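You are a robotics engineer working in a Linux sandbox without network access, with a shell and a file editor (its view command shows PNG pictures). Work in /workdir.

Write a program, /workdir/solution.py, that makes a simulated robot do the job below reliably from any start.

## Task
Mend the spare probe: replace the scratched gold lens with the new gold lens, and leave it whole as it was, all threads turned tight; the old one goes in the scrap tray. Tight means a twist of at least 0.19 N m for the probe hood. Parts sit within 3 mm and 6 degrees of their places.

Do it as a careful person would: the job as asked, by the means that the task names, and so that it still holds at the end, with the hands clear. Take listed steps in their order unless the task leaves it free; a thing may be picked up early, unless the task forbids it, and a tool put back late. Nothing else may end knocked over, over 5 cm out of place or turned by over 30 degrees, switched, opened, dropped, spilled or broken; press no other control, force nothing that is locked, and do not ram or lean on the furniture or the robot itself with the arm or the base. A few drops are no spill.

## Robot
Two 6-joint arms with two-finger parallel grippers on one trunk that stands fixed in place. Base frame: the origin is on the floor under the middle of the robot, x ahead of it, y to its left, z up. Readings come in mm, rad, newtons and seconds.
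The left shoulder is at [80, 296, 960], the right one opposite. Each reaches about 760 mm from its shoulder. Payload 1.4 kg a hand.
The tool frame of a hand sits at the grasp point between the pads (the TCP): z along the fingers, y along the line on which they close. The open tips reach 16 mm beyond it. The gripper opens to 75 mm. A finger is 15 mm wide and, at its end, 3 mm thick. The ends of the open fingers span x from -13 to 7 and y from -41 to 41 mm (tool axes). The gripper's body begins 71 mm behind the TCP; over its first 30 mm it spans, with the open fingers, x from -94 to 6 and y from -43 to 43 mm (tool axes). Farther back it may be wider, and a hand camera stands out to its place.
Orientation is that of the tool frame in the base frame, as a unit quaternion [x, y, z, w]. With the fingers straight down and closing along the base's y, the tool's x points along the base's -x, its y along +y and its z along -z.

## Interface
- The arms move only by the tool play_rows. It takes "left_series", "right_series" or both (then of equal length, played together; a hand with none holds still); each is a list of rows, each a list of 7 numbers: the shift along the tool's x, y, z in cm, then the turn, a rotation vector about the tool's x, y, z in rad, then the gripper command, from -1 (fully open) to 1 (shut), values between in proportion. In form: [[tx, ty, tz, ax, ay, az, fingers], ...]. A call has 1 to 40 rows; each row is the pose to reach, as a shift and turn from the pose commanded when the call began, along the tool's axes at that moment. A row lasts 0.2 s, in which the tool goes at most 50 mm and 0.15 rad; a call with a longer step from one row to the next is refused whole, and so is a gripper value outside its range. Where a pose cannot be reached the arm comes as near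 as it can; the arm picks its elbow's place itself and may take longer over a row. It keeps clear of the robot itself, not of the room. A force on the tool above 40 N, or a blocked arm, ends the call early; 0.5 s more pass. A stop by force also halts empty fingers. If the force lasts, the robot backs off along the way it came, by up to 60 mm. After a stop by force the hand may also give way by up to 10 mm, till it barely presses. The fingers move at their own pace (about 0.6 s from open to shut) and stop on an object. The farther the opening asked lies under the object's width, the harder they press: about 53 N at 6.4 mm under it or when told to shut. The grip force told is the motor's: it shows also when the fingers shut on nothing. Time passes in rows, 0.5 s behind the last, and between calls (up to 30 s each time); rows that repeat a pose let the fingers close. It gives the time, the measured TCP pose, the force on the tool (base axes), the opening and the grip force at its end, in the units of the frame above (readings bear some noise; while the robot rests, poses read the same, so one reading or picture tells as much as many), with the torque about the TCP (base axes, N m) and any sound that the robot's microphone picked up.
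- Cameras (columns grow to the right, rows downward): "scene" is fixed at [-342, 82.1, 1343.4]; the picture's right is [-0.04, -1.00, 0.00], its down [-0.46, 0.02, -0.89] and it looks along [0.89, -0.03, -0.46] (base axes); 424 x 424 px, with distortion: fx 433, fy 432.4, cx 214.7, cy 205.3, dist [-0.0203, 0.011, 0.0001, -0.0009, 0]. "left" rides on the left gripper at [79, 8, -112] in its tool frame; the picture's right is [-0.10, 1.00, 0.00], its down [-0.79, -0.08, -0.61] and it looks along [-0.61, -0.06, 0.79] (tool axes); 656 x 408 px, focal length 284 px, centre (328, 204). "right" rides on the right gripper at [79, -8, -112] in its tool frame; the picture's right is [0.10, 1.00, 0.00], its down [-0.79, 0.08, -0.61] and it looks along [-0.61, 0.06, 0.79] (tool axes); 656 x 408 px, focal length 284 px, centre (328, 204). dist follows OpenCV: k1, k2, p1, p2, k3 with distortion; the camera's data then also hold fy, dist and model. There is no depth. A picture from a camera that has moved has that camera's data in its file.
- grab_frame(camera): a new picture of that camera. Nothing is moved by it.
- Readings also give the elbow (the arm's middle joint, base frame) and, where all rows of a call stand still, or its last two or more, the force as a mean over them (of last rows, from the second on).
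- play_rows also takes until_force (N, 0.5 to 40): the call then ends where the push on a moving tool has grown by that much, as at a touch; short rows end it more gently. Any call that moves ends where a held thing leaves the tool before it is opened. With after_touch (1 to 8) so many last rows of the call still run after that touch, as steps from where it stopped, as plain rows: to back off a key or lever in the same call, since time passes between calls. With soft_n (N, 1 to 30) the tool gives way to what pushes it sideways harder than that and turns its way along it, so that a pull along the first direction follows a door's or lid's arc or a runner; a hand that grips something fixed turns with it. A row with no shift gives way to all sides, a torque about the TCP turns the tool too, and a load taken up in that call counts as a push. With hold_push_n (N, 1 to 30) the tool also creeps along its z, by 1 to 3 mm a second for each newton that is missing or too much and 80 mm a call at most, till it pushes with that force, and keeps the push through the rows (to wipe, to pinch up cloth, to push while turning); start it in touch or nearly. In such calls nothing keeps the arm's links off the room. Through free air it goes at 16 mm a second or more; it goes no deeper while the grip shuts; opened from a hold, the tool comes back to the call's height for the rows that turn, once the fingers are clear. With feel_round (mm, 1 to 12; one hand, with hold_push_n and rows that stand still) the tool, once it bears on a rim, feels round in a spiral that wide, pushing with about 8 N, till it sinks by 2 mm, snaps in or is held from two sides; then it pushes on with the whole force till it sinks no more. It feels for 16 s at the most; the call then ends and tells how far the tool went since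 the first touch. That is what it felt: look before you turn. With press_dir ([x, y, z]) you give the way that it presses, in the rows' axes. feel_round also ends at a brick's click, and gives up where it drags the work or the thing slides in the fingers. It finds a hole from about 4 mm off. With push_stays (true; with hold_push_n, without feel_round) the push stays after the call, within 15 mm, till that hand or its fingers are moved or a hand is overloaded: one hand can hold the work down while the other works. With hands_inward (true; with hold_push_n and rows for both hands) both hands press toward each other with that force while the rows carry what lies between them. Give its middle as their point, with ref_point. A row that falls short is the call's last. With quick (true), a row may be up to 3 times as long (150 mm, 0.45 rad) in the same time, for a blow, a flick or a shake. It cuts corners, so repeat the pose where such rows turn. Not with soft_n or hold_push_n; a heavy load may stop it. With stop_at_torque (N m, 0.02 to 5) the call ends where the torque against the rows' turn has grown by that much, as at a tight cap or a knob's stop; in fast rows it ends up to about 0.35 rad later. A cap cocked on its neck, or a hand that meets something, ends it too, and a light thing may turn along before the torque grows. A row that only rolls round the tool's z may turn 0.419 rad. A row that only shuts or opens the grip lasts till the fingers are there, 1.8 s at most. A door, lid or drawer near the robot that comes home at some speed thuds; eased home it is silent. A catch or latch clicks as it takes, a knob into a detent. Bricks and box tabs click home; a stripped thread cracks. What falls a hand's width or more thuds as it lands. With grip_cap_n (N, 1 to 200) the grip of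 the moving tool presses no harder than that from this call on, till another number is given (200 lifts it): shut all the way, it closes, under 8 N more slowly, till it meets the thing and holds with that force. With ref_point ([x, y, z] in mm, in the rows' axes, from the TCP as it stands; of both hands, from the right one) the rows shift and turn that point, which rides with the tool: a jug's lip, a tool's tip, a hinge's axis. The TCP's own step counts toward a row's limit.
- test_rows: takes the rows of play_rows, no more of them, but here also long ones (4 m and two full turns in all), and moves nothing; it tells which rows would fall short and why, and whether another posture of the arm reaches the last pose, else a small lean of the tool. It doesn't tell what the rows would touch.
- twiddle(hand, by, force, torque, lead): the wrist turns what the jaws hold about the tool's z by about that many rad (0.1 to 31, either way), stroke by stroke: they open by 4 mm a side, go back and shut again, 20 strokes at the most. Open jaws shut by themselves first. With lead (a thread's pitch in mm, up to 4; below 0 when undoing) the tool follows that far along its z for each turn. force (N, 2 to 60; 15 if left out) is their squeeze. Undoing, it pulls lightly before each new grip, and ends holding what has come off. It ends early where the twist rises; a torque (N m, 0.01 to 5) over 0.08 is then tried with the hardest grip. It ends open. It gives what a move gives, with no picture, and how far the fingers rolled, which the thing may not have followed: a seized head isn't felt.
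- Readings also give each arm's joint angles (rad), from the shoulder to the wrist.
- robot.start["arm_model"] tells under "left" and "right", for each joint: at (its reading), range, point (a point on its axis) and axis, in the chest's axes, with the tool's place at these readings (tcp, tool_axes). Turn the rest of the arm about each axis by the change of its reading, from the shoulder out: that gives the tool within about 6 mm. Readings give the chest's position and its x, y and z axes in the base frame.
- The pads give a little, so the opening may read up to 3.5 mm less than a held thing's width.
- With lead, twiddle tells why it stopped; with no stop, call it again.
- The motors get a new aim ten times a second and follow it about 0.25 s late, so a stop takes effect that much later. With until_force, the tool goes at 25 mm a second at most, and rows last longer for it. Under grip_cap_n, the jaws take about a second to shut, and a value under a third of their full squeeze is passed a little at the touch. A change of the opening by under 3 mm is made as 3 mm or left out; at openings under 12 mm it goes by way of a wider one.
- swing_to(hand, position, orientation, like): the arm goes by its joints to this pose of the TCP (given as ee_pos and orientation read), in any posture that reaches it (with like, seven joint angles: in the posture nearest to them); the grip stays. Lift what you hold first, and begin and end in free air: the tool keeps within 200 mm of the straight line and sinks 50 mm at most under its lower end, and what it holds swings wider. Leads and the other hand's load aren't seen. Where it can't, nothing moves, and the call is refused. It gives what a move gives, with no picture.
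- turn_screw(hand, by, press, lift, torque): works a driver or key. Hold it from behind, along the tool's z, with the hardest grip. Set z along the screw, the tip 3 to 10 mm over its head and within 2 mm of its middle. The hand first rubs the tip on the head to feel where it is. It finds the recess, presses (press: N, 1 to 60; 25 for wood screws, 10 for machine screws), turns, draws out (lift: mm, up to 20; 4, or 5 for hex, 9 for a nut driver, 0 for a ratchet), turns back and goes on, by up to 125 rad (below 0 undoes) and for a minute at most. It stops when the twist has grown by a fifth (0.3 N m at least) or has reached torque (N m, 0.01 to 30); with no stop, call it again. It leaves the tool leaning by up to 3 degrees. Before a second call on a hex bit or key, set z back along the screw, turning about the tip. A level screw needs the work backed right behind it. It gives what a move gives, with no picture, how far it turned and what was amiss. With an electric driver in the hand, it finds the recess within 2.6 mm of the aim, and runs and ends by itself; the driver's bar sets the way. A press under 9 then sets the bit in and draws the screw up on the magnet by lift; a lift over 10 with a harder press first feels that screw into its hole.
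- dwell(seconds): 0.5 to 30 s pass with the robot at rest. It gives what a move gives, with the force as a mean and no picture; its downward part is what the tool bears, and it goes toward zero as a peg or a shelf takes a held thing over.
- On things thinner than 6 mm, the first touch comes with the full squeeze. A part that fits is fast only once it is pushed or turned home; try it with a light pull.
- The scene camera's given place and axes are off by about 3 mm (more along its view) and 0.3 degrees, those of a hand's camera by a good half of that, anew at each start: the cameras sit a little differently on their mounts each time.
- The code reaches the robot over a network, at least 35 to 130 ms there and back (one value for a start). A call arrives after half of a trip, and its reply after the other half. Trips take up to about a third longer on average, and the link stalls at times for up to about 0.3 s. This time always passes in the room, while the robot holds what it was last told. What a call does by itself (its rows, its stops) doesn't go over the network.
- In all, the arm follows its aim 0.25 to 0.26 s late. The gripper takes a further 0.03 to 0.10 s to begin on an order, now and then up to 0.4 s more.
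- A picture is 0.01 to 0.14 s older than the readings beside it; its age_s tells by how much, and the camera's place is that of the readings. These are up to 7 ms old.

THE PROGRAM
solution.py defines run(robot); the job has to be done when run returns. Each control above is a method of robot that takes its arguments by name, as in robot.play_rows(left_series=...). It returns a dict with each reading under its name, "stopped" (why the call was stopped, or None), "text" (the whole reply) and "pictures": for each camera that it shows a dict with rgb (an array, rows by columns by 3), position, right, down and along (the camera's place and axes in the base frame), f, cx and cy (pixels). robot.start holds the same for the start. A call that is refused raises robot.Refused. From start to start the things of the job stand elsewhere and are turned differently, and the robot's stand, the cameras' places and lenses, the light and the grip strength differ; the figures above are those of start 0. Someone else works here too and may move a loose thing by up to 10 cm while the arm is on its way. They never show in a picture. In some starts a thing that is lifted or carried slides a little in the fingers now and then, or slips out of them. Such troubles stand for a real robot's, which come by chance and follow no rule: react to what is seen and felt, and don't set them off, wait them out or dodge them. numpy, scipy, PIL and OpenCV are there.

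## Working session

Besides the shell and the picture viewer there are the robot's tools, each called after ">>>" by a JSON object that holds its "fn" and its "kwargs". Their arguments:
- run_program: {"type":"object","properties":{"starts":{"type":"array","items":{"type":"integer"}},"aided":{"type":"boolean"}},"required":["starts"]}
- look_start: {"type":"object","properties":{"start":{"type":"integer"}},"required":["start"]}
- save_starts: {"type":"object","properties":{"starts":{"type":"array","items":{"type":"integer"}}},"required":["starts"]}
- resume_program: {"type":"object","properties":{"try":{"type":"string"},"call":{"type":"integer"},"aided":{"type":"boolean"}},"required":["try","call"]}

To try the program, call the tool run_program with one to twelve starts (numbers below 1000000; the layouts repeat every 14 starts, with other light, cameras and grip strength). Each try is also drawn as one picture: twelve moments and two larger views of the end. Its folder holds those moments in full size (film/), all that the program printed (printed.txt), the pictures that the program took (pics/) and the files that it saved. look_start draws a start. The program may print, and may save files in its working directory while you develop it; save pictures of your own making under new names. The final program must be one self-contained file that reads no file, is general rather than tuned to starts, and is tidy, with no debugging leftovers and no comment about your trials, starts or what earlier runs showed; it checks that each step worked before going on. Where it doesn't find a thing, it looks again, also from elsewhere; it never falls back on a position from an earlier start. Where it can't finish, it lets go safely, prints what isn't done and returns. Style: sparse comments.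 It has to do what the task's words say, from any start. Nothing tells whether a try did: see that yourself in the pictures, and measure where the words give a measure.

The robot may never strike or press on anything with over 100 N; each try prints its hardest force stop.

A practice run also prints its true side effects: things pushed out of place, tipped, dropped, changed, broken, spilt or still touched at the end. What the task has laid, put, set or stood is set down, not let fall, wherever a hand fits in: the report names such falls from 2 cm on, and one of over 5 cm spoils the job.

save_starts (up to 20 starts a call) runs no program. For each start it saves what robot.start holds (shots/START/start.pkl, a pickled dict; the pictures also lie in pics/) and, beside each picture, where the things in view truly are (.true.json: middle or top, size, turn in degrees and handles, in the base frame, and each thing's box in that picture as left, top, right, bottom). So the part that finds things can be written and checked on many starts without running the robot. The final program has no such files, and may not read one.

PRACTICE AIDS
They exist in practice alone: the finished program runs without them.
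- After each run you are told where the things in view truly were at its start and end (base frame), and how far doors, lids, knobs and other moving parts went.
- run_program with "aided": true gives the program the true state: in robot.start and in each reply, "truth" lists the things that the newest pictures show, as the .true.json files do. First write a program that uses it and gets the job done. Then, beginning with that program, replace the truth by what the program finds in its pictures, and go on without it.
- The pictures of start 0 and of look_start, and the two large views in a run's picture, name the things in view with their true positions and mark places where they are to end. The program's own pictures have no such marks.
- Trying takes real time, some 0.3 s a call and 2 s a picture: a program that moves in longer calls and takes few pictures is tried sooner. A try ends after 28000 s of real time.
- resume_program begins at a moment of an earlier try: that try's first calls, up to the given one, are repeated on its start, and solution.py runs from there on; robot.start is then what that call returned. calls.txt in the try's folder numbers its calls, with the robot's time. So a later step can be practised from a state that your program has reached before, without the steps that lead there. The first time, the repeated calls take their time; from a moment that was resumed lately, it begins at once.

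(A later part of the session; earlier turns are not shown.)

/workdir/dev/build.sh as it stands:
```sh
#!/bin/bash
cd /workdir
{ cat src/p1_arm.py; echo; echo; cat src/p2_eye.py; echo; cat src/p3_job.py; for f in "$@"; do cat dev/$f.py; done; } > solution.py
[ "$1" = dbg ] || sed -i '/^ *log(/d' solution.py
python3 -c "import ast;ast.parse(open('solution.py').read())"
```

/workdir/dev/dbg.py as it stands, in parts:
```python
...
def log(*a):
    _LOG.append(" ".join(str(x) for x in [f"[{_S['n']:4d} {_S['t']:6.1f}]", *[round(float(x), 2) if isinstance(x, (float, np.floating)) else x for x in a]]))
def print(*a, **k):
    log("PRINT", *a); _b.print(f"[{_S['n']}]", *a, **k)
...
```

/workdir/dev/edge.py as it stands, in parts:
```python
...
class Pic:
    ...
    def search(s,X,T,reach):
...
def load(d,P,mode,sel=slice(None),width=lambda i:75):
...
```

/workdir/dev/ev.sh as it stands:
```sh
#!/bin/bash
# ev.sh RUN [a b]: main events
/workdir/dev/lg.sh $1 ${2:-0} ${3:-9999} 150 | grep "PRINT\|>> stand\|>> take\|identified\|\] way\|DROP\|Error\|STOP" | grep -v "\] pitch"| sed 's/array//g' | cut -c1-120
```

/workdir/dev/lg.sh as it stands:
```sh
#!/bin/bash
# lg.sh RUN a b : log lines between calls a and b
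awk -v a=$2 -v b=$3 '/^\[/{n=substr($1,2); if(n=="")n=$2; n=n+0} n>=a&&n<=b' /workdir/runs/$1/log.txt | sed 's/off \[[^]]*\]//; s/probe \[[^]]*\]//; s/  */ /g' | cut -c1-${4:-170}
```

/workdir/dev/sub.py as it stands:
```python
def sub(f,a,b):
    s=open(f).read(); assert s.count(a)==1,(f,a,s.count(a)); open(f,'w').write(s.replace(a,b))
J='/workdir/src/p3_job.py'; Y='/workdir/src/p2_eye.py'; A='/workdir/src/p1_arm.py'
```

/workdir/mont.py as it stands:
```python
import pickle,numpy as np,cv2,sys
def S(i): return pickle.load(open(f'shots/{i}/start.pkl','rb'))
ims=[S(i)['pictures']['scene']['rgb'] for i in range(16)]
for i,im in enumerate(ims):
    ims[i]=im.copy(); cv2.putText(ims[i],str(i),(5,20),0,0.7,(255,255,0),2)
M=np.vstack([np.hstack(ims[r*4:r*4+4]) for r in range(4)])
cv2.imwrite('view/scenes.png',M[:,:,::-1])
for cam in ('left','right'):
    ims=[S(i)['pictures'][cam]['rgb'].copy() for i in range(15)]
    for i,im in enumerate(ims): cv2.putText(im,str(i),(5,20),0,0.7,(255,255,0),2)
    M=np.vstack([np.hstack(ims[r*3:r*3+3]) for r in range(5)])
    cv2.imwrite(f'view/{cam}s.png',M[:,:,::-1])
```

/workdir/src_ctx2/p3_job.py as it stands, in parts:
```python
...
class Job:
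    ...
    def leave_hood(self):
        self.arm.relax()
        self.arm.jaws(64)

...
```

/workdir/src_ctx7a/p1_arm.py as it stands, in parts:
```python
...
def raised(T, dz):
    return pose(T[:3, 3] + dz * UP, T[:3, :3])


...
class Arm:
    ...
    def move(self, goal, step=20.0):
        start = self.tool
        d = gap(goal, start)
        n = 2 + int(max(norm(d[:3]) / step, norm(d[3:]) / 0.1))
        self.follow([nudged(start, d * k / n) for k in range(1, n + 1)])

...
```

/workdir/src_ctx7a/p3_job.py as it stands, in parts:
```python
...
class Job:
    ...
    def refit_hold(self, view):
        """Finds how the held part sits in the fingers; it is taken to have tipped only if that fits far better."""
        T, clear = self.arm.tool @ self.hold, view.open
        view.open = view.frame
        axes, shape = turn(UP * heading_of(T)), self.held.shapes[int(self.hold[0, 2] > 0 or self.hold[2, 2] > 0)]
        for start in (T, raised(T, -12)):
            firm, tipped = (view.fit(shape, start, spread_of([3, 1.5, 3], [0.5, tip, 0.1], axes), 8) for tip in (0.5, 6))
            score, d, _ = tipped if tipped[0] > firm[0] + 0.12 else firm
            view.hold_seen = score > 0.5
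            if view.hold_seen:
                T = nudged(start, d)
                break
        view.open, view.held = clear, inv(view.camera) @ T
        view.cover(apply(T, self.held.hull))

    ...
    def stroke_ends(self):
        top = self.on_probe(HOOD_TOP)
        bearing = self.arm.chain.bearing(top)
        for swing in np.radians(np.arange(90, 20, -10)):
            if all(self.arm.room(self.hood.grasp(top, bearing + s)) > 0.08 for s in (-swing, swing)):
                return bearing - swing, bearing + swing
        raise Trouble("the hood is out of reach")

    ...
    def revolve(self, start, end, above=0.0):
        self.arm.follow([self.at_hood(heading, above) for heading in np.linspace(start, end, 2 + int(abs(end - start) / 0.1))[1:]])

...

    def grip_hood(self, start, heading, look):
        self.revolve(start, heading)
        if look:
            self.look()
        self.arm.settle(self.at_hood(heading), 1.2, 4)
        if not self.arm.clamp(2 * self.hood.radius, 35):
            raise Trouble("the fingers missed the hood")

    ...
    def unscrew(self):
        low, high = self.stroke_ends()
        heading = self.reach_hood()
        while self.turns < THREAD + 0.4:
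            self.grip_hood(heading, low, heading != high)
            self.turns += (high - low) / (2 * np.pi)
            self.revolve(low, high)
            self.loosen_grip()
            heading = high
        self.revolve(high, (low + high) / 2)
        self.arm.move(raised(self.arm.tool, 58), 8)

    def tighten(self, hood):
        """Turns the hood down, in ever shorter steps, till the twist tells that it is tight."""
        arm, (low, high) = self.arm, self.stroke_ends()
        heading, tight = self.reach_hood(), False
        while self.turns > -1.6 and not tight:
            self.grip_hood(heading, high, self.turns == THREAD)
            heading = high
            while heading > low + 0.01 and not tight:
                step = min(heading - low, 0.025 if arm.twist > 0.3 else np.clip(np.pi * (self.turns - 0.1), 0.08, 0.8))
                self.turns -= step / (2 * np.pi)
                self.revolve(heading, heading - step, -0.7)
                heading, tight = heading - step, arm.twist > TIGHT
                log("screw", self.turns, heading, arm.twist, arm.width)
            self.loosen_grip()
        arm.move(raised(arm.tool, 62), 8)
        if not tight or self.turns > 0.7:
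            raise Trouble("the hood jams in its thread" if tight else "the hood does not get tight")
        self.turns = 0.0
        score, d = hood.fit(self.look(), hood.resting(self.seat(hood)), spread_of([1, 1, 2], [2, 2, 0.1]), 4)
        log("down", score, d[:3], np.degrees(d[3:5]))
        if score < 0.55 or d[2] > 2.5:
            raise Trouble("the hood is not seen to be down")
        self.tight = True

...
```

>>> {"fn": "run_program", "kwargs": {"starts": [260,261,262,263,264,265,266,267,268,269,270,271], "aided": true}}

```text
start 260: the program ran to its end; ended at 1088 s after 636 calls; force stops 0; side effects: none; picture: runs/042_start260/film.png
truly, at the start (base frame, mm): gold lens middle [498.0, 64.0, 750.0], turned -98.0 degrees; red stop ring middle [407.0, 124.0, 849.0], turned -45.0 degrees; probe hood middle [407.0, 124.0, 837.0], turned -45.0 degrees; scrap tray top [384.0, -74.0, 743.0], turned -79.0 degrees; scrap tray middle [384.0, -74.0, 752.0], turned -79.0 degrees; leaflet middle [571.0, 369.0, 873.0], turned -47.0 degrees; brown mailer right back ear middle [64.0, 490.0, 741.0], turned to 0.0 degrees (shut 90.0, open 0.0); brown mailer right outer wall middle [12.0, 426.0, 741.0], turned to -0.0 degrees (shut 90.0, open 0.0)
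truly, at the end (base frame, mm): red stop ring middle [407.0, 123.0, 849.0], turned -44.0 degrees; probe hood middle [407.0, 124.0, 837.0], turned 138.0 degrees; scratched gold lens middle [387.0, -75.0, 754.0], turned -7.0 degrees; scrap tray top [384.0, -74.0, 743.0], turned -79.0 degrees; scrap tray middle [384.0, -74.0, 752.0], turned -79.0 degrees; leaflet middle [571.0, 369.0, 873.0], turned -47.0 degrees; optical flat case middle [166.0, 350.0, 749.0], turned -47.0 degrees; brown mailer right back ear middle [64.0, 490.0, 741.0], turned to 0.0 degrees (shut 90.0, open 0.0); brown mailer right lid wing middle [115.0, 556.0, 741.0], turned to 0.0 degrees (shut 90.0, open 0.0)
truly, parts that move: brown mailer right back ear turns from 90 (shut) to 0 (open) degrees: 0 at the start, 0 to 0 on the way, 0 at the end; brown mailer right outer wall turns from 90 (shut) to 0 (open) degrees: -0 at the start, -0 to -0 on the way, -0 at the end; brown mailer right lid wing turns from 90 (shut) to 0 (open) degrees: 0 at the start, 0 to 0 on the way, 0 at the end

start 261: the program ran to its end; ended at 1173 s after 682 calls; force stops 0; side effects: none; picture: runs/042_start261/film.png
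truly, at the start (base frame, mm): gold lens middle [434.0, 3.0, 750.0], turned -13.0 degrees; red stop ring middle [442.0, 159.0, 849.0], turned -45.0 degrees; probe hood middle [442.0, 159.0, 837.0], turned -45.0 degrees; scrap tray top [547.0, 127.0, 743.0], turned 57.0 degrees; scrap tray middle [547.0, 127.0, 752.0], turned 57.0 degrees; leaflet middle [605.0, 387.0, 873.0], turned -50.0 degrees
truly, at the end (base frame, mm): red stop ring middle [442.0, 160.0, 849.0], turned -45.0 degrees; probe hood middle [442.0, 159.0, 837.0], turned 168.0 degrees; scratched gold lens middle [552.0, 126.0, 754.0], turned -59.0 degrees; scrap tray top [547.0, 127.0, 743.0], turned 57.0 degrees; optical flat case middle [202.0, 385.0, 749.0], turned -47.0 degrees; leaflet middle [605.0, 387.0, 873.0], turned -50.0 degrees; scrap tray middle [547.0, 127.0, 752.0], turned 57.0 degrees; brown mailer right outer wall middle [48.0, 461.0, 741.0], turned to -0.0 degrees (shut 90.0, open 0.0); brown mailer right lid wing middle [151.0, 592.0, 741.0], turned to 0.0 degrees (shut 90.0, open 0.0)
truly, parts that move: brown mailer right outer wall turns from 90 (shut) to 0 (open) degrees: -0 at the start, -0 to -0 on the way, -0 at the end; brown mailer right front ear turns from 90 (shut) to 0 (open) degrees: -0 at the start, -0 to -0 on the way, -0 at the end; brown mailer right lid wing turns from 90 (shut) to 0 (open) degrees: 0 at the start, 0 to 0 on the way, 0 at the end
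[484] Mishap: it slipped out of the fingers.

start 262: the program ran to its end; ended at 1147 s after 663 calls; force stops 0; side effects: none; picture: runs/042_start262/film.png
truly, at the start (base frame, mm): gold lens middle [383.0, 70.0, 750.0], turned -92.0 degrees; probe hood middle [477.0, 124.0, 837.0], turned -45.0 degrees; scrap tray top [569.0, 61.0, 743.0], turned -113.0 degrees; optical flat case middle [237.0, 350.0, 749.0], turned -47.0 degrees; scrap tray middle [569.0, 61.0, 752.0], turned -113.0 degrees; leaflet middle [632.0, 331.0, 873.0], turned -56.0 degrees; brown mailer right outer wall middle [83.0, 426.0, 741.0], turned to -0.0 degrees (shut 90.0, open 0.0); brown mailer right back ear middle [135.0, 490.0, 741.0], turned to 0.0 degrees (shut 90.0, open 0.0); brown mailer right front ear middle [19.0, 375.0, 741.0], turned to -0.0 degrees (shut 90.0, open 0.0)
truly, at the end (base frame, mm): red stop ring middle [477.0, 124.0, 849.0], turned -44.0 degrees; probe hood middle [477.0, 124.0, 837.0], turned 141.0 degrees; scratched gold lens middle [572.0, 56.0, 754.0], turned -47.0 degrees; scrap tray top [569.0, 61.0, 743.0], turned -113.0 degrees; optical flat case middle [237.0, 350.0, 749.0], turned -47.0 degrees; leaflet middle [632.0, 331.0, 873.0], turned -56.0 degrees; scrap tray middle [569.0, 61.0, 752.0], turned -113.0 degrees; brown mailer right back ear middle [135.0, 490.0, 741.0], turned to 0.0 degrees (shut 90.0, open 0.0); brown mailer right outer wall middle [83.0, 426.0, 741.0], turned to -0.0 degrees (shut 90.0, open 0.0); brown mailer right lid wing middle [186.0, 556.0, 741.0], turned to 0.0 degrees (shut 90.0, open 0.0); brown mailer right front ear middle [19.0, 375.0, 741.0], turned to -0.0 degrees (shut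 90.0, open 0.0)
truly, parts that move: brown mailer right outer wall turns from 90 (shut) to 0 (open) degrees: -0 at the start, -0 to -0 on the way, -0 at the end; brown mailer right back ear turns from 90 (shut) to 0 (open) degrees: 0 at the start, 0 to 0 on the way, 0 at the end; brown mailer right front ear turns from 90 (shut) to 0 (open) degrees: -0 at the start, -0 to -0 on the way, -0 at the end; brown mailer right lid wing turns from 90 (shut) to 0 (open) degrees: 0 at the start, 0 to 0 on the way, 0 at the end

start 263: the program ran to its end; ended at 1118 s after 640 calls; force stops 0; side effects: none; picture: runs/042_start263/film.png
truly, at the start (base frame, mm): gold lens middle [497.0, 185.0, 750.0], turned -5.0 degrees; red stop ring middle [407.0, 124.0, 849.0], turned -45.0 degrees; probe hood middle [407.0, 124.0, 837.0], turned -45.0 degrees; scrap tray top [513.0, 72.0, 743.0], turned 128.0 degrees; leaflet middle [548.0, 364.0, 873.0], turned -37.0 degrees; scrap tray middle [513.0, 72.0, 752.0], turned 128.0 degrees; brown mailer right back ear middle [64.0, 490.0, 741.0], turned to 0.0 degrees (shut 90.0, open 0.0); brown mailer right outer wall middle [12.0, 426.0, 741.0], turned to -0.0 degrees (shut 90.0, open 0.0); brown mailer right lid wing middle [115.0, 556.0, 741.0], turned to 0.0 degrees (shut 90.0, open 0.0)
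truly, at the end (base frame, mm): red stop ring middle [407.0, 123.0, 849.0], turned -44.0 degrees; probe hood middle [407.0, 124.0, 837.0], turned 137.0 degrees; scratched gold lens middle [515.0, 73.0, 754.0], turned 16.0 degrees; scrap tray top [514.0, 72.0, 743.0], turned 128.0 degrees; leaflet middle [548.0, 364.0, 873.0], turned -37.0 degrees; optical flat case middle [166.0, 350.0, 749.0], turned -47.0 degrees; scrap tray middle [514.0, 72.0, 752.0], turned 128.0 degrees
truly, parts that move: brown mailer right back ear turns from 90 (shut) to 0 (open) degrees: 0 at the start, 0 to 0 on the way, 0 at the end; brown mailer right outer wall turns from 90 (shut) to 0 (open) degrees: -0 at the start, -0 to -0 on the way, -0 at the end; brown mailer right lid wing turns from 90 (shut) to 0 (open) degrees: 0 at the start, 0 to 0 on the way, 0 at the end

start 264: the program ran to its end; ended at 1099 s after 626 calls; force stops 0; side effects: none; picture: runs/042_start264/film.png
truly, at the start (base frame, mm): gold lens middle [471.0, 49.0, 750.0], turned -157.0 degrees; red stop ring middle [407.0, 124.0, 849.0], turned -45.0 degrees; probe hood middle [407.0, 124.0, 837.0], turned -45.0 degrees; scrap tray top [316.0, 54.0, 743.0], turned 8.0 degrees; scrap tray middle [316.0, 54.0, 752.0], turned 8.0 degrees; leaflet middle [620.0, 294.0, 873.0], turned -52.0 degrees
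truly, at the end (base frame, mm): red stop ring middle [407.0, 124.0, 849.0], turned -44.0 degrees; probe hood middle [407.0, 124.0, 837.0], turned 138.0 degrees; scratched gold lens middle [319.0, 51.0, 754.0], turned -90.0 degrees; scrap tray top [316.0, 54.0, 743.0], turned 8.0 degrees; leaflet middle [620.0, 294.0, 873.0], turned -52.0 degrees; optical flat case middle [166.0, 350.0, 749.0], turned -47.0 degrees; scrap tray middle [316.0, 54.0, 752.0], turned 8.0 degrees; brown mailer right lid wing middle [115.0, 556.0, 741.0], turned to 0.0 degrees (shut 90.0, open 0.0)
truly, parts that move: brown mailer right lid wing turns from 90 (shut) to 0 (open) degrees: 0 at the start, 0 to 0 on the way, 0 at the end

start 265: the program ran to its end; ended at 1810 s after 981 calls; force stops 0; side effects: none; picture: runs/042_start265/film.png
truly, at the start (base frame, mm): gold lens middle [468.0, 166.0, 750.0], turned -168.0 degrees; probe hood middle [513.0, 88.0, 837.0], turned -45.0 degrees; scrap tray top [634.0, -21.0, 743.0], turned -91.0 degrees; sphere case middle [202.0, 244.0, 752.0], turned -47.0 degrees; optical flat case middle [272.0, 315.0, 749.0], turned -47.0 degrees; leaflet middle [612.0, 332.0, 873.0], turned -57.0 degrees; brown mailer right lid wing middle [221.0, 521.0, 741.0], turned to 0.0 degrees (shut 90.0, open 0.0)
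truly, at the end (base frame, mm): red stop ring middle [512.0, 88.0, 849.0], turned -44.0 degrees; probe hood middle [513.0, 88.0, 837.0], turned -41.0 degrees; scratched gold lens middle [630.0, -16.0, 754.0], turned -18.0 degrees; scrap tray top [634.0, -21.0, 743.0], turned -91.0 degrees; optical flat case middle [272.0, 315.0, 749.0], turned -47.0 degrees; leaflet middle [612.0, 332.0, 873.0], turned -57.0 degrees; brown mailer right lid wing middle [221.0, 521.0, 741.0], turned to 0.0 degrees (shut 90.0, open 0.0); brown mailer lid middle [152.0, 590.0, 741.0], turned to -0.0 degrees (shut 90.0, open 0.0)
truly, parts that move: brown mailer right lid wing turns from 90 (shut) to 0 (open) degrees: 0 at the start, 0 to 0 on the way, 0 at the end; brown mailer lid turns from 90 (shut) to 0 (open) degrees: -0 at the start, -0 to -0 on the way, -0 at the end
[457] Mishap: the hood is not where it was.
[654] Mishap: a place is out of the arm's reach.

start 266: the program ran to its end; ended at 1128 s after 646 calls; force stops 0; side effects: none; picture: runs/042_start266/film.png
truly, at the start (base frame, mm): gold lens middle [500.0, -53.0, 750.0], turned 78.0 degrees; red stop ring middle [442.0, 159.0, 849.0], turned -45.0 degrees; probe hood middle [442.0, 159.0, 837.0], turned -45.0 degrees; scrap tray top [450.0, 34.0, 743.0], turned -38.0 degrees; scrap tray middle [450.0, 34.0, 752.0], turned -38.0 degrees; optical flat case middle [202.0, 385.0, 749.0], turned -47.0 degrees; leaflet middle [553.0, 325.0, 873.0], turned -47.0 degrees
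truly, at the end (base frame, mm): red stop ring middle [442.0, 159.0, 849.0], turned -45.0 degrees; probe hood middle [442.0, 159.0, 837.0], turned 141.0 degrees; scratched gold lens middle [451.0, 31.0, 754.0], turned -60.0 degrees; scrap tray top [450.0, 34.0, 743.0], turned -38.0 degrees; leaflet middle [553.0, 325.0, 873.0], turned -47.0 degrees; optical flat case middle [202.0, 385.0, 749.0], turned -47.0 degrees; scrap tray middle [450.0, 34.0, 752.0], turned -38.0 degrees; brown mailer right back ear middle [99.0, 525.0, 741.0], turned to 0.0 degrees (shut 90.0, open 0.0); brown mailer right lid wing middle [151.0, 592.0, 741.0], turned to 0.0 degrees (shut 90.0, open 0.0)
truly, parts that move: brown mailer right lid wing turns from 90 (shut) to 0 (open) degrees: 0 at the start, 0 to 0 on the way, 0 at the end; brown mailer right back ear turns from 90 (shut) to 0 (open) degrees: 0 at the start, 0 to 0 on the way, 0 at the end

start 267: the program ran to its end; ended at 1190 s after 677 calls; force stops 0; side effects: none; picture: runs/042_start267/film.png
truly, at the start (base frame, mm): gold lens middle [518.0, -39.0, 750.0], turned 105.0 degrees; red stop ring middle [513.0, 159.0, 849.0], turned -45.0 degrees; probe hood middle [513.0, 159.0, 837.0], turned -45.0 degrees; scrap tray top [654.0, 88.0, 743.0], turned -45.0 degrees; optical flat case middle [272.0, 385.0, 749.0], turned -47.0 degrees; scrap tray middle [654.0, 88.0, 752.0], turned -45.0 degrees; leaflet middle [710.0, 318.0, 873.0], turned -35.0 degrees
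truly, at the end (base frame, mm): red stop ring middle [513.0, 159.0, 849.0], turned -61.0 degrees; probe hood middle [513.0, 159.0, 837.0], turned 1.0 degrees; scratched gold lens middle [649.0, 90.0, 754.0], turned -73.0 degrees; scrap tray top [654.0, 88.0, 743.0], turned -45.0 degrees; optical flat case middle [272.0, 385.0, 749.0], turned -47.0 degrees; brown mailer right inner wall middle [164.0, 416.0, 741.0], turned to 0.0 degrees (shut 90.0, open 0.0); brown mailer right outer wall middle [118.0, 461.0, 741.0], turned to -0.0 degrees (shut 90.0, open 0.0); leaflet middle [710.0, 318.0, 873.0], turned -35.0 degrees; brown mailer right back ear middle [170.0, 525.0, 741.0], turned to 0.0 degrees (shut 90.0, open 0.0); brown mailer right lid wing middle [221.0, 592.0, 741.0], turned to 0.0 degrees (shut 90.0, open 0.0); scrap tray middle [654.0, 88.0, 752.0], turned -45.0 degrees
truly, parts that move: brown mailer right inner wall turns from 90 (shut) to 0 (open) degrees: 0 at the start, 0 to 0 on the way, 0 at the end; brown mailer right outer wall turns from 90 (shut) to 0 (open) degrees: -0 at the start, -0 to -0 on the way, -0 at the end; brown mailer right back ear turns from 90 (shut) to 0 (open) degrees: 0 at the start, 0 to 0 on the way, 0 at the end; brown mailer right lid wing turns from 90 (shut) to 0 (open) degrees: 0 at the start, 0 to 0 on the way, 0 at the end
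[128] Mishap: it slipped out of the fingers.
[287] Mishap: it slipped out of the fingers.

start 268: the program ran to its end; ended at 1314 s after 750 calls; force stops 0; side effects: none; picture: runs/042_start268/film.png
truly, at the start (base frame, mm): gold lens middle [598.0, 104.0, 750.0], turned -25.0 degrees; probe hood middle [513.0, 230.0, 837.0], turned -45.0 degrees; scrap tray top [458.0, 127.0, 743.0], turned 12.0 degrees; sphere case middle [202.0, 385.0, 752.0], turned -47.0 degrees; optical flat case middle [272.0, 456.0, 749.0], turned -47.0 degrees; brown mailer right inner wall middle [164.0, 487.0, 741.0], turned to 0.0 degrees (shut 90.0, open 0.0); brown mailer right wall top middle [141.0, 509.0, 741.0], turned to 0.0 degrees (shut 90.0, open 0.0); scrap tray middle [458.0, 127.0, 752.0], turned 12.0 degrees; brown mailer right outer wall middle [118.0, 532.0, 741.0], turned to -0.0 degrees (shut 90.0, open 0.0); leaflet middle [629.0, 441.0, 873.0], turned -45.0 degrees; brown mailer right front ear middle [54.0, 481.0, 741.0], turned to -0.0 degrees (shut 90.0, open 0.0); brown mailer right back ear middle [170.0, 596.0, 741.0], turned to 0.0 degrees (shut 90.0, open 0.0); brown mailer right lid wing middle [221.0, 662.0, 741.0], turned to 0.0 degrees (shut 90.0, open 0.0)
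truly, at the end (base frame, mm): red stop ring middle [513.0, 230.0, 849.0], turned -29.0 degrees; probe hood middle [513.0, 230.0, 837.0], turned 138.0 degrees; scratched gold lens middle [460.0, 123.0, 754.0], turned -120.0 degrees; scrap tray top [458.0, 127.0, 743.0], turned 12.0 degrees; scrap tray middle [458.0, 127.0, 752.0], turned 12.0 degrees; optical flat case middle [272.0, 456.0, 749.0], turned -47.0 degrees; leaflet middle [629.0, 441.0, 873.0], turned -45.0 degrees; brown mailer right inner wall middle [164.0, 487.0, 741.0], turned to 0.0 degrees (shut 90.0, open 0.0); brown mailer right wall top middle [141.0, 509.0, 741.0], turned to 0.0 degrees (shut 90.0, open 0.0); brown mailer right outer wall middle [118.0, 532.0, 741.0], turned to -0.0 degrees (shut 90.0, open 0.0)
truly, parts that move: brown mailer right inner wall turns from 90 (shut) to 0 (open) degrees: 0 at the start, 0 to 0 on the way, 0 at the end; brown mailer right wall top turns from 90 (shut) to 0 (open) degrees: 0 at the start, 0 to 0 on the way, 0 at the end; brown mailer right outer wall turns from 90 (shut) to 0 (open) degrees: -0 at the start, -0 to -0 on the way, -0 at the end; brown mailer right front ear turns from 90 (shut) to 0 (open) degrees: -0 at the start, -0 to -0 on the way, -0 at the end; brown mailer right back ear turns from 90 (shut) to 0 (open) degrees: 0 at the start, 0 to 0 on the way, 0 at the end; brown mailer right lid wing turns from 90 (shut) to 0 (open) degrees: 0 at the start, 0 to 0 on the way, 0 at the end; brown mailer back wall turns from 90 (shut) to 0 (open) degrees: -0 at the start, -0 to -0 on the way, -0 at the end; brown mailer lid turns from 90 (shut) to 0 (open) degrees: -0 at the start, -0 to -0 on the way, -0 at the end
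[281] Mishap: the new lens is not where it was.
[331] Mishap: the new lens is not seen in the fingers.

start 269: the program ran to its end; ended at 1082 s after 626 calls; force stops 0; side effects: none; picture: runs/042_start269/film.png
truly, at the start (base frame, mm): gold lens middle [543.0, -96.0, 750.0], turned 157.0 degrees; red stop ring middle [442.0, 159.0, 849.0], turned -45.0 degrees; probe hood middle [442.0, 159.0, 837.0], turned -45.0 degrees; scrap tray top [482.0, 16.0, 743.0], turned 92.0 degrees; leaflet middle [528.0, 306.0, 873.0], turned -47.0 degrees; optical flat case middle [202.0, 385.0, 749.0], turned -47.0 degrees; scrap tray middle [482.0, 16.0, 752.0], turned 92.0 degrees
truly, at the end (base frame, mm): red stop ring middle [442.0, 160.0, 849.0], turned -44.0 degrees; probe hood middle [442.0, 159.0, 837.0], turned 137.0 degrees; scratched gold lens middle [487.0, 15.0, 754.0], turned -29.0 degrees; scrap tray top [482.0, 16.0, 743.0], turned 92.0 degrees; leaflet middle [528.0, 306.0, 873.0], turned -47.0 degrees; optical flat case middle [202.0, 385.0, 749.0], turned -47.0 degrees; scrap tray middle [482.0, 16.0, 752.0], turned 92.0 degrees

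start 270: the program ran to its end; ended at 1127 s after 646 calls; force stops 0; side effects: none; picture: runs/042_start270/film.png
truly, at the start (base frame, mm): gold lens middle [531.0, 37.0, 750.0], turned 145.0 degrees; probe hood middle [477.0, 194.0, 837.0], turned -45.0 degrees; scrap tray top [619.0, 124.0, 743.0], turned -45.0 degrees; optical flat case middle [237.0, 421.0, 749.0], turned -47.0 degrees; leaflet middle [631.0, 454.0, 873.0], turned -45.0 degrees
truly, at the end (base frame, mm): red stop ring middle [478.0, 195.0, 849.0], turned -45.0 degrees; probe hood middle [477.0, 194.0, 837.0], turned 120.0 degrees; scratched gold lens middle [623.0, 127.0, 754.0], turned -3.0 degrees; scrap tray top [619.0, 124.0, 743.0], turned -45.0 degrees; optical flat case middle [237.0, 421.0, 749.0], turned -47.0 degrees; leaflet middle [631.0, 454.0, 873.0], turned -45.0 degrees; brown mailer right inner wall middle [128.0, 451.0, 741.0], turned to 0.0 degrees (shut 90.0, open 0.0); scrap tray middle [619.0, 124.0, 752.0], turned -45.0 degrees; brown mailer right back ear middle [135.0, 561.0, 741.0], turned to 0.0 degrees (shut 90.0, open 0.0)
truly, parts that move: brown mailer right inner wall turns from 90 (shut) to 0 (open) degrees: 0 at the start, 0 to 0 on the way, 0 at the end; brown mailer right back ear turns from 90 (shut) to 0 (open) degrees: 0 at the start, 0 to 0 on the way, 0 at the end

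start 271: the program ran to its end; ended at 1144 s after 655 calls; force stops 0; side effects: none; picture: runs/042_start271/film.png
truly, at the start (base frame, mm): gold lens middle [413.0, -30.0, 750.0], turned 18.0 degrees; probe hood middle [477.0, 124.0, 837.0], turned -45.0 degrees; scrap tray top [571.0, 61.0, 743.0], turned -84.0 degrees; optical flat case middle [237.0, 350.0, 749.0], turned -47.0 degrees; scrap tray middle [571.0, 61.0, 752.0], turned -84.0 degrees; leaflet middle [671.0, 282.0, 873.0], turned -58.0 degrees
truly, at the end (base frame, mm): red stop ring middle [477.0, 124.0, 849.0], turned -32.0 degrees; probe hood middle [477.0, 124.0, 837.0], turned 142.0 degrees; scratched gold lens middle [553.0, 64.0, 754.0], turned -97.0 degrees; scrap tray top [567.0, 57.0, 743.0], turned -88.0 degrees; optical flat case middle [237.0, 350.0, 749.0], turned -47.0 degrees; scrap tray middle [567.0, 57.0, 752.0], turned -88.0 degrees; leaflet middle [671.0, 282.0, 873.0], turned -58.0 degrees; brown mailer right lid wing middle [186.0, 556.0, 741.0], turned to 0.0 degrees (shut 90.0, open 0.0)
truly, parts that move: brown mailer right lid wing turns from 90 (shut) to 0 (open) degrees: 0 at the start, 0 to 0 on the way, 0 at the end
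[405] Mishap: the red ring is not where it was.
```

```bash
cd /workdir; dev/ev.sh 042_start265 440 990 | grep -v STOP; dev/lg.sh 042_start265 625 660 170 | grep -v "cands\|check_probe"; for s in 260 261 265 267 270; do echo $s; grep "\] screw\|\] down" runs/042_start$s/log.txt | tail -5 | cut -c1-90; done
```

```text
[ 452 773.7] >> take hood [509.3 84.9 808.6]
[ 457 781.3] PRINT Mishap: the hood is not where it was.
[ 468 799.9] identified hood [327.1 29.7 740. ] (([323.7, 39.5, 804.5]), ([0., 0., 1.]))
[ 468 799.9] >> take hood [509.1 85.2 808.6]
[ 654 1150.5] PRINT Mishap: a place is out of the arm's reach.
[ 735 1367.6] >> take hood [408. 28. 740.]
[ 785 1445.5] >> take hood [508.9 85.2 808.6]
[ 626 1101.8] screw 0.87 0.32 0.1 42.3
[ 627 1104.6] screw 0.75 -0.48 0.12 42.3
[ 628 1107.4] screw 0.62 -1.28 0.06 42.3
[ 629 1110.0] screw 0.5 -2.02 0.02 42.3
[ 636 1126.5] screw 0.37 0.32 0.19 42.3
[ 637 1129.3] screw 0.25 -0.48 0.13 42.3
[ 638 1131.4] screw 0.17 -0.93 0.13 42.3
[ 639 1133.0] screw 0.14 -1.16 0.12 42.3
[ 640 1134.4] screw 0.12 -1.27 0.12 42.3
[ 641 1135.6] screw 0.11 -1.35 0.07 42.3
[ 642 1136.7] screw 0.09 -1.43 0.25 42.3
[ 643 1137.9] screw 0.08 -1.51 0.11 42.3
[ 644 1139.1] screw 0.07 -1.59 0.13 42.3
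[ 645 1140.3] screw 0.05 -1.67 0.22 42.3
[ 646 1141.5] screw 0.04 -1.75 0.22 42.3
[ 647 1142.7] screw 0.03 -1.83 0.28 42.3
[ 648 1143.8] screw 0.02 -1.91 0.36 42.3
[ 649 1145.0] screw 0.01 -1.94 0.53 42.3
[ 650 1146.2] screw 0.01 -1.96 0.56 42.3
[ 651 1147.4] screw 0.0 -1.99 0.49 42.3
[ 652 1148.6] screw 0.0 -2.01 0.74 42.3
[ 654 1150.5] PRINT Mishap: a place is out of the arm's reach.
[ 654 1150.5] >> let_go
[ 657 1154.9] >> locate hood [510.1 90.6 848.8]
[ 658 1154.9] look 77 ['0.54'] 
 T probe hood: [513.0, 88.0, 837.0] z[805.0, 869.0] tilt 0 yaw 145.0
[ 658 1154.9] >> unscrew
260
[ 620 1059.5] screw 0.0 -2.04 0.33 42.2
[ 628 1075.5] screw -0.01 1.02 0.34 42.5
[ 629 1076.7] screw -0.02 1.0 0.48 42.5
[ 630 1077.8] screw -0.02 0.97 0.59 42.5
[ 634 1082.5] down 0.82 [ 0.2  0.3 -0.5] [-0.4  0.3]
261
[ 673 1159.0] screw -0.03 1.04 0.52 42.5
[ 674 1160.3] screw -0.03 1.01 0.4 42.5
[ 675 1161.4] screw -0.04 0.99 0.56 42.5
[ 676 1162.6] screw -0.04 0.96 0.59 42.5
[ 680 1167.3] down 0.9 [-0. -0.  0.] [-0. -0.]
265
[ 972 1795.2] screw -0.01 1.04 0.55 42.3
[ 973 1796.4] screw -0.02 1.02 0.57 42.3
[ 974 1797.6] screw -0.02 0.99 0.49 42.3
[ 975 1798.8] screw -0.02 0.97 0.73 42.6
[ 979 1803.5] down 0.77 [ 0.3  0.4 -0.5] [-0.3  0.2]
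267
[ 659 1157.7] screw 0.03 -1.7 0.23 42.2
[ 660 1158.8] screw 0.01 -1.78 0.2 42.2
[ 661 1160.0] screw 0.0 -1.85 0.46 42.2
[ 668 1175.2] screw -0.01 1.21 0.63 42.5
[ 672 1179.9] down 0.77 [ 0.1  0.2 -0.2] [-0.3  0. ]
270
[ 638 1114.0] screw -0.01 1.23 0.34 42.5
[ 639 1115.2] screw -0.02 1.21 0.31 42.5
[ 640 1116.3] screw -0.02 1.18 0.43 42.5
[ 641 1117.5] screw -0.02 1.16 0.69 42.5
[ 645 1122.2] down 0.76 [ 0.1  0.4 -0.5] [-0.5  0. ]
```

```bash
cd /workdir; dev/lg.sh 042_start268 305 345 190 | grep -v "cands\|check_probe"; echo; grep -n "T scrap tray" runs/042_start271/log.txt | cut -c1-100; dev/lg.sh 042_start271 255 300 170 | grep -v "cands\|check_probe"
```

```text
[ 313 573.0] look 41 ['0.53', '0.54'] held [ 140. -162.1 43. ] lean [-0.2 -0. ] hold [-6.8 0.6 6.3] 35.3 
 T gold lens: [648.0, 71.0, 768.0] z[757.0, 778.0] tilt 0 yaw -22.0
[ 313 573.0] >> insert
[ 317 580.5] look 42 ['0.54', '0.60', '0.79'] held [ 0.9 -3. 120.1] lean [ 0. -0.1] hold [-6.9 0.5 6.2] 35.5 
 T gold lens: [512.0, 227.0, 850.0] z[839.0, 861.0] tilt 1 yaw -10.0
[ 317 580.5] line_up [ 0.9 -2.9 22.4] [ 0.1 0. -0.9]
[ 331 601.9] look 43 ['0.50', '0.54', '0.35', '0.40', '0.78'] held [ 0.5 0.4 96.9] lean [ 0.4 -0.5] hold [-6.9 0.6 6.3] 35.5 
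 T gold lens: [511.0, 231.0, 827.0] z[817.0, 838.0] tilt 0 yaw -9.0
[ 331 601.9] PRINT Mishap: the new lens is not seen in the fingers.
[ 331 601.9] >> let_go
[ 333 605.5] spot new lens (np.float64(10.010324652726464), array([564., 136., 740.]))
[ 333 605.5] >> set_down [564. 136. 740.]
[ 337 612.3] look 44 ['0.54', '0.56'] held [ 72.3 -93.6 61.5] lean [-0.4 0.1] hold [-5.9 0.8 4.4] 35.4 
 T gold lens: [586.0, 138.0, 790.0] z[779.0, 801.0] tilt 1 yaw 12.0
[ 337 612.3] tray 0.0 False

6:        T scrap tray: [571.0, 61.0, 752.0] z[740.0, 764.0] tilt 0 yaw -84.0
101:        T scrap tray: [567.0, 57.0, 752.0] z[740.0, 764.0] tilt 0 yaw -88.0
[ 259 485.7] look 31 ['0.77'] 
[ 268 498.7] look 32 ['0.89', '0.90', '0.90'] held [ 1.2 -0.9 113.5] lean [-0.4 -0.3] hold [-4.5 -0. 10.3] 27.5 
 T scratched gold lens: [477.0, 123.0, 844.0] z[833.0, 855.0] tilt 1 yaw -45.0
[ 268 498.7] >> set_down [571. 65.3 743. ]
[ 272 505.4] look 33 ['0.86', '0.80'] held [ 74.5 -56.8 74.8] lean [ 0.3 -0.6] hold [-4.5 -0.1 10.3] 27.7 
 T scratched gold lens: [551.0, 68.0, 804.0] z[794.0, 815.0] tilt 1 yaw -92.0
[ 272 505.4] tray 0.94 (array([588.9, 55.9]), 97)
[ 272 505.4] refit new lens 0.94 col 0.82 [429.9 -32.6 759.5] (array([428.4, -34.3, 760.5]), array([0., 0., 1.]))
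[ 276 512.1] lowered [-6.2 2.9 4.8]
[ 276 512.1] >> release
[ 280 516.0] look 34 [] 
 T scratched gold lens: [553.0, 64.0, 754.0] z[744.0, 765.0] tilt 0 yaw -97.0 
 T scrap tray: [567.0, 57.0, 752.0] z[740.0, 764.0] tilt 0 yaw -88.0
[ 280 516.0] refit scratched lens 0.82 col 0.18 [581.7 58.1 764. ] (array([573.8, 60.1, 765.1]), array([0., 0., 1.]))
[ 280 516.0] >> take new lens [494. 121.9 808.7]
[ 280 516.0] pitch new lens 11.01 16.0
[ 287 527.3] look 35 [] 
[ 287 527.3] refit new lens 0.84 col 0.69 [429.9 -32.6 759.5] (array([429.8, -34.7, 761.5]), array([0., 0., 1.]))
[ 290 530.8] look 36 [] 
[ 290 530.8] refit new lens 0.86 col 0.62 [429.8 -34.7 761.5] (array([430. , -33.4, 761.5]), array([0., 0., 1.]))
[ 295 537.3] look 37 [] 
[ 295 537.3] refit new lens 0.9 col 0.61 [430. -33.4 761.5] (array([430.2, -34.2, 761.2]), array([0., 0., 1.]))
```

```bash
cd /workdir; python3 - <<'E'
import pickle,numpy as np
np.set_printoptions(precision=1,suppress=True,linewidth=200)
P=pickle.load(open('runs/042_start271/plays.pkl','rb'))
for p in P:
    if 270<=p['n']<=281: print(p['n'],p['who'][:2],p['tool'],'w',p['width'],'F',np.array(p['F']),'aim-q',(p['aims'][-1]-p['q'])*1000,'dq',(p['q']-p['q0'])*1000)
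E
python3 dev/mont.py runs/042_start271/v0272.jpg runs/042_start271/v0280.jpg runs/042_start268/v0313.jpg runs/042_start268/v0331.jpg -c 2 -s 0.55 -g 1
```

```text
270 ['follow', 'travel'] [572.4  73.  843.5] w 29.0 F [-4.5  0.4 -0.7] aim-q [ -8.5  24.   -1.7  11.9 -24.3 -13.8] dq [ -20.3  587.5 -938.1  495.1 -347.  -786. ]
271 ['follow', 'move'] [565.9  74.3 821.6] w 29.0 F [-0.2 -0.1  1. ] aim-q [ -1.9  25.   14.3 -25.1 -16.7  -0.3] dq [  0.3   3.9  75.  -51.9  -6.1  -3. ]
273 ['creep', 'settle'] [583.8  64.8 821.8] w 29.0 F [0.  1.  1.5] aim-q [ -0.6  37.3  -5.1   6.7 -17.1  -3.1] dq [   0.8   95.1 -177.6   42.7   -4.9    1.9]
274 ['creep', 'settle'] [581.4  65.3 804.4] w 29.0 F [-2.3  1.3 -0.1] aim-q [ -0.7  36.8 -19.1   4.6  17.1  13.3] dq [  1.   60.1 -57.1  28.5   1.6   5.1]
275 ['creep', 'settle'] [583.7  63.8 805.4] w 29.0 F [-1.  -0.5  0.6] aim-q [ -1.2  35.6 -17.1  -0.4  17.7   0.6] dq [  1.5  26.2 -55.9  26.1   2.2  -0. ]
276 ['follow', 'move'] [580.   66.9 776. ] w 29.0 F [-1.5  0.3  0.7] aim-q [ -8.2  30.2  -2.5 -19.8 -14.   -2.3] dq [ -3.2  38.2  34.5 -42.2  -2.   -0. ]
277 ['relax', 'release'] [579.2  66.2 776.4] w 29.0 F [-0.8 -1.5 -0.8] aim-q [ -1.3   6.  -10.8  -2.1   0.4   0.5] dq [ 1.6 -6.  10.7 -4.7 -0.1  0.1]
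278 ['jaws', 'release'] [579.5  66.2 776.4] w 46.0 F [0.  1.  0.2] aim-q [-1.1  5.1 -9.  -2.4  0.4  0.5] dq [-0.3  0.9 -1.8  0.3  0.1  0. ]
279 ['follow', 'move'] [573.7  81.8 793.9] w 46.0 F [ 1.6 -0.9 -2.1] aim-q [ -6.4 -59.2  25.    0.6 -15.4 -13.6] dq [-22.1 -80.3  87.5  17.5  -2.  -14.1]
281 ['jaws', 'pick'] [572.6  81.7 794.2] w 56.0 F [ 3.2 -1.6 -0.7] aim-q [ -6.3 -50.8   9.2   6.9 -12.4 -11.7] dq [-0.  -8.4 15.8 -6.3 -3.  -1.9]
```

View /workdir/view/m.png

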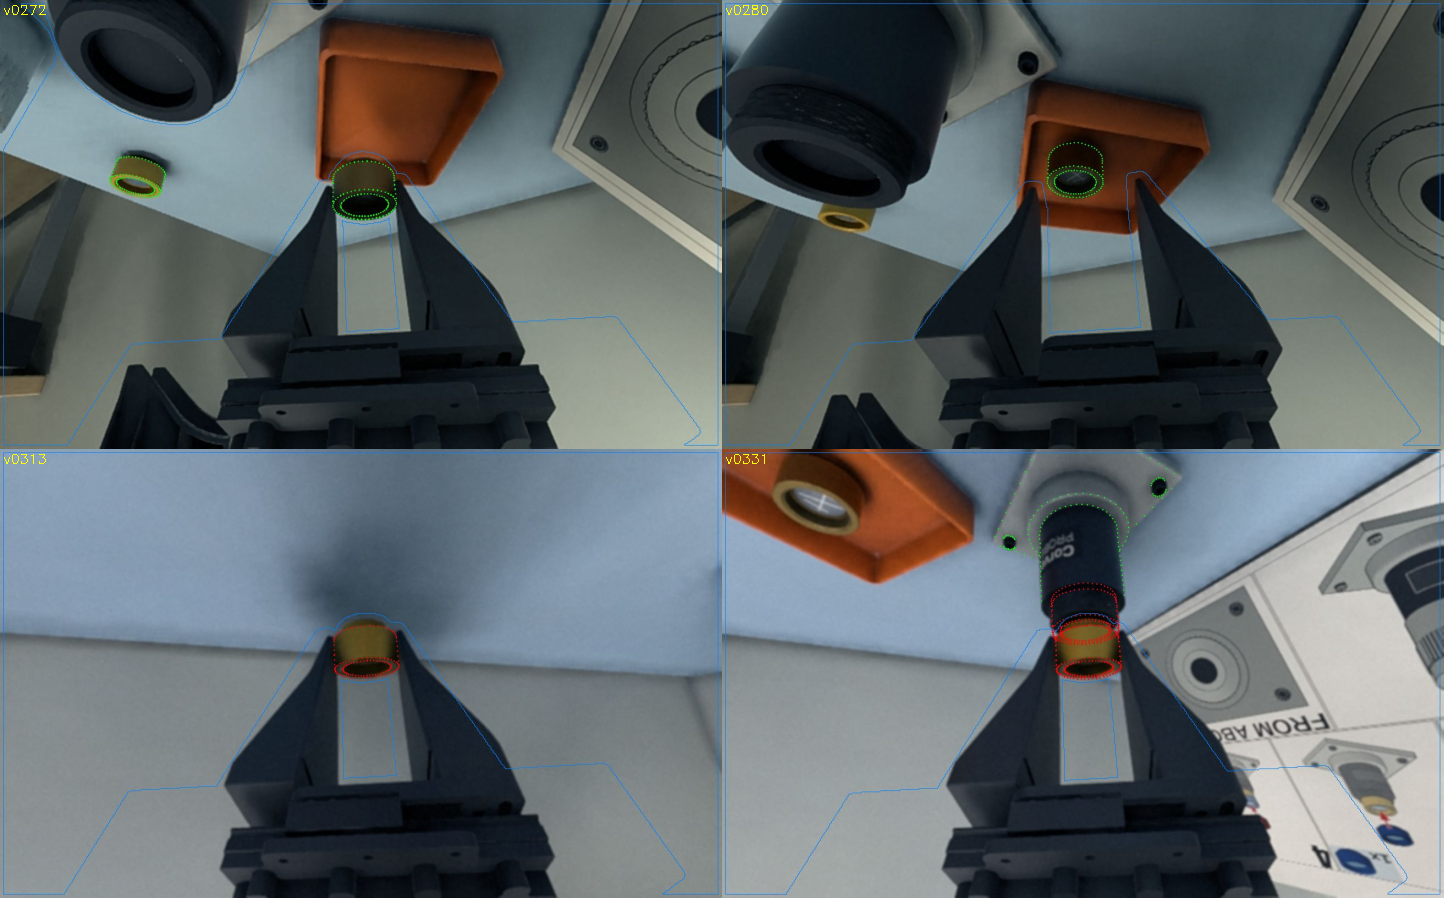

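```bash
cd /workdir; python3 - <<'E'
import glob,re,numpy as np
v=[]
for f in sorted(glob.glob('runs/0[34]*/log.txt')):
    for l in open(f):
        m=re.search(r'^\[ *(\d+).*\] look \d+ (\[.*?\]).*held',l)
        if m:
            s=[float(x) for x in eval(m.group(2))]
            e=s[1] if s[1]>s[0]+.12 else s[0]; v.append(e)
            if e<=0.52: print(f[5:17],m.group(1),s,l.split('hold')[-1].strip()[:30])
print(len(v),np.histogram(v,np.arange(0.4,1.01,0.05))[0])
E
```

```text
041_start256 297 [0.48, 0.48, 0.38, 0.37] [-38.8   0.   20.9] 104.4
041_start256 302 [0.48, 0.48, 0.39, 0.39] [-38.8  -0.   20.9] 104.4
042_start268 331 [0.5, 0.54, 0.35, 0.4, 0.78] [-6.9  0.6  6.3] 35.5
042_start270 314 [0.51, 0.5, 0.76] [-5.   0.2  5.3] 23.6
1176 [  0   2   8   8  42  91 143 205 198 231 209  39]
```

```bash
cd /workdir; python3 - <<'E'
exec(open('dev/sub.py').read())
sub(J,'''        for start in (T, raised(T, -12)):
''','''        for start, least in ((T, 0.45), (raised(T, -12), 0.5)):
''')
sub(J,'''view.hold_seen = score > 0.5
''','''view.hold_seen = score > least
''')
sub(J,'''    def grip_hood(self, start, heading, look):''','''    def leave_hood(self, heading):
        self.revolve(heading, np.mean(self.stroke_ends()))
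        self.arm.move(raised(self.arm.tool, 60), 8)

    def grip_hood(self, start, heading, look):''')
sub(J,'''        self.revolve(high, (low + high) / 2)
        self.arm.move(raised(self.arm.tool, 58), 8)
''','''        self.leave_hood(heading)
''')
sub(J,'''        arm.move(raised(arm.tool, 62), 8)
''','''        self.leave_hood(heading)
''')
E
grep -n "def revolve" -A3 src/p3_job.py; grep -h "\] down" runs/0[34]*/log.txt | awk '{print $4}' | sort -n | head -5
```

```text
669:    def revolve(self, start, end, above=0.0):
670-        self.arm.follow([self.at_hood(heading, above) for heading in np.linspace(start, end, 2 + int(abs(end - start) / 0.1))[1:]])
671-
672-    def reach_hood(self):
down
down
down
down
down
```

```bash
cd /workdir; grep -h "\] down" runs/0[234]*/log.txt | sed 's/.*down //' | awk '{print $1}' | sort -n | head -8 | tr '\n' ' '; grep -h "\] down" runs/0[234]*/log.txt | wc -l; dev/build.sh; python3 -m pyflakes solution.py 2>/dev/null; python3 - <<'E'
import ast,re,collections
s=open('/workdir/solution.py').read()
t=ast.parse(s)
names=[n.name for n in ast.walk(t) if isinstance(n,(ast.FunctionDef,ast.ClassDef))]+[x.id for n in t.body if isinstance(n,ast.Assign) for tt in n.targets for x in ast.walk(tt) if isinstance(x,ast.Name)]
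for n in set(names):
    if len(re.findall(r'\b'+n+r'\b',s))<2: print('unused',n)
attrs=set(re.findall(r'self\.(\w+)',s))
for a in attrs:
    if len(re.findall(r'\.'+a+r'\b',s))<2 and 'def '+a not in s and not a.isupper(): print('attr once',a)
print(len(s.splitlines()), max(map(len,s.splitlines())), [ (i+1,len(l)) for i,l in enumerate(s.splitlines()) if len(l)>130])
E
grep -n "#" solution.py | grep -v "^.*# ---" | cut -c1-150
```

```text
0.76 0.77 0.77 0.79 0.8 0.82 0.82 0.83 34
unused run
1512 142 [(509, 133), (862, 133), (1113, 142), (1311, 131), (1397, 131)]
70:FRICTION = np.array([8, 30, 18, 21, 19, 15]) / 1000  # how far a joint's aim leads it, rad
349:# lowest and highest hue, least saturation
648:PINCH = np.array([-2.0, 0.0, 12.5])  # the point between the pads that goes to a part's waist
651:# distance and bearing from the shoulder, height, heading and pitch of the fingers
661:TIGHT = 0.58  # N m as read: the twist asked for, the wrist's friction and a margin
664:UNSEEN_SLOPE = 0.3  # how far a thing on unseen ground is taken to lean back, per height
665:# headings and tilts in which a fallen part may rest, flat or against something
726:        self.at, self.put = None, False  # its pose while it is loose, and whether the hand left it there
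781:        self.stack = [self.old, Part("blue ring", "blue"), Part("red ring", "red"), self.hood]  # from the bottom up
783:        self.turns, self.tight = 0.0, False  # how far the hood is undone
787:        self.missed = []  # the tool's poses for the grips that have just failed
970:        for share in (0.15, 0.85, 0.5):  # views from three sides tell the joints' offsets
1092:        if pitched_back(tool):  # the hand's body then leans far out, and low
1172:            view, least = self.look(on_probe), 0.43 if toppled(T) else 0.55  # the hand's shadow dims a toppled part's edges
```

```bash
cd /workdir; awk 'length>126 {print NR": "$0}' solution.py
```

```text
509:         return cv2.fillConvexPoly(np.zeros_like(self.open), cv2.convexHull(np.round(8 * u).astype(np.int32)), 1, shift=3) & self.open
599:         J = np.transpose([gap(view.camera @ inv(self.camera(x + e)) @ self.probe(x + e), T) / 1e-5 for e in np.eye(21) * 1e-5])
862:                 if abs(rise + d[2]) < 2.5 and norm(d[:2]) < 2.5 and norm(d[3:5]) < 0.08 or part is self.hood and self.turns < THREAD:
1113:         ways = [(toward + np.pi, -tilt), (toward, tilt)] if z > -0.98 else [(self.arm.chain.bearing(foot) + swing, -tilt) for swing in SWINGS]
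1173:             seen = part.resting(self.seat(part), heading_of(T)) if part in self.stack else self.refit(view, part, T, slack, least)
1311:         self.arm.follow([self.at_hood(heading, above) for heading in np.linspace(start, end, 2 + int(abs(end - start) / 0.1))[1:]])
1397:             order = max(itertools.permutations(self.stack), key=lambda order: sum(shares[part][k] for k, part in enumerate(order)))
1503:         return ["the scratched lens is not in the tray"] * (not self.old_in_tray()) + left + ["the hood is not checked as tight"]
```

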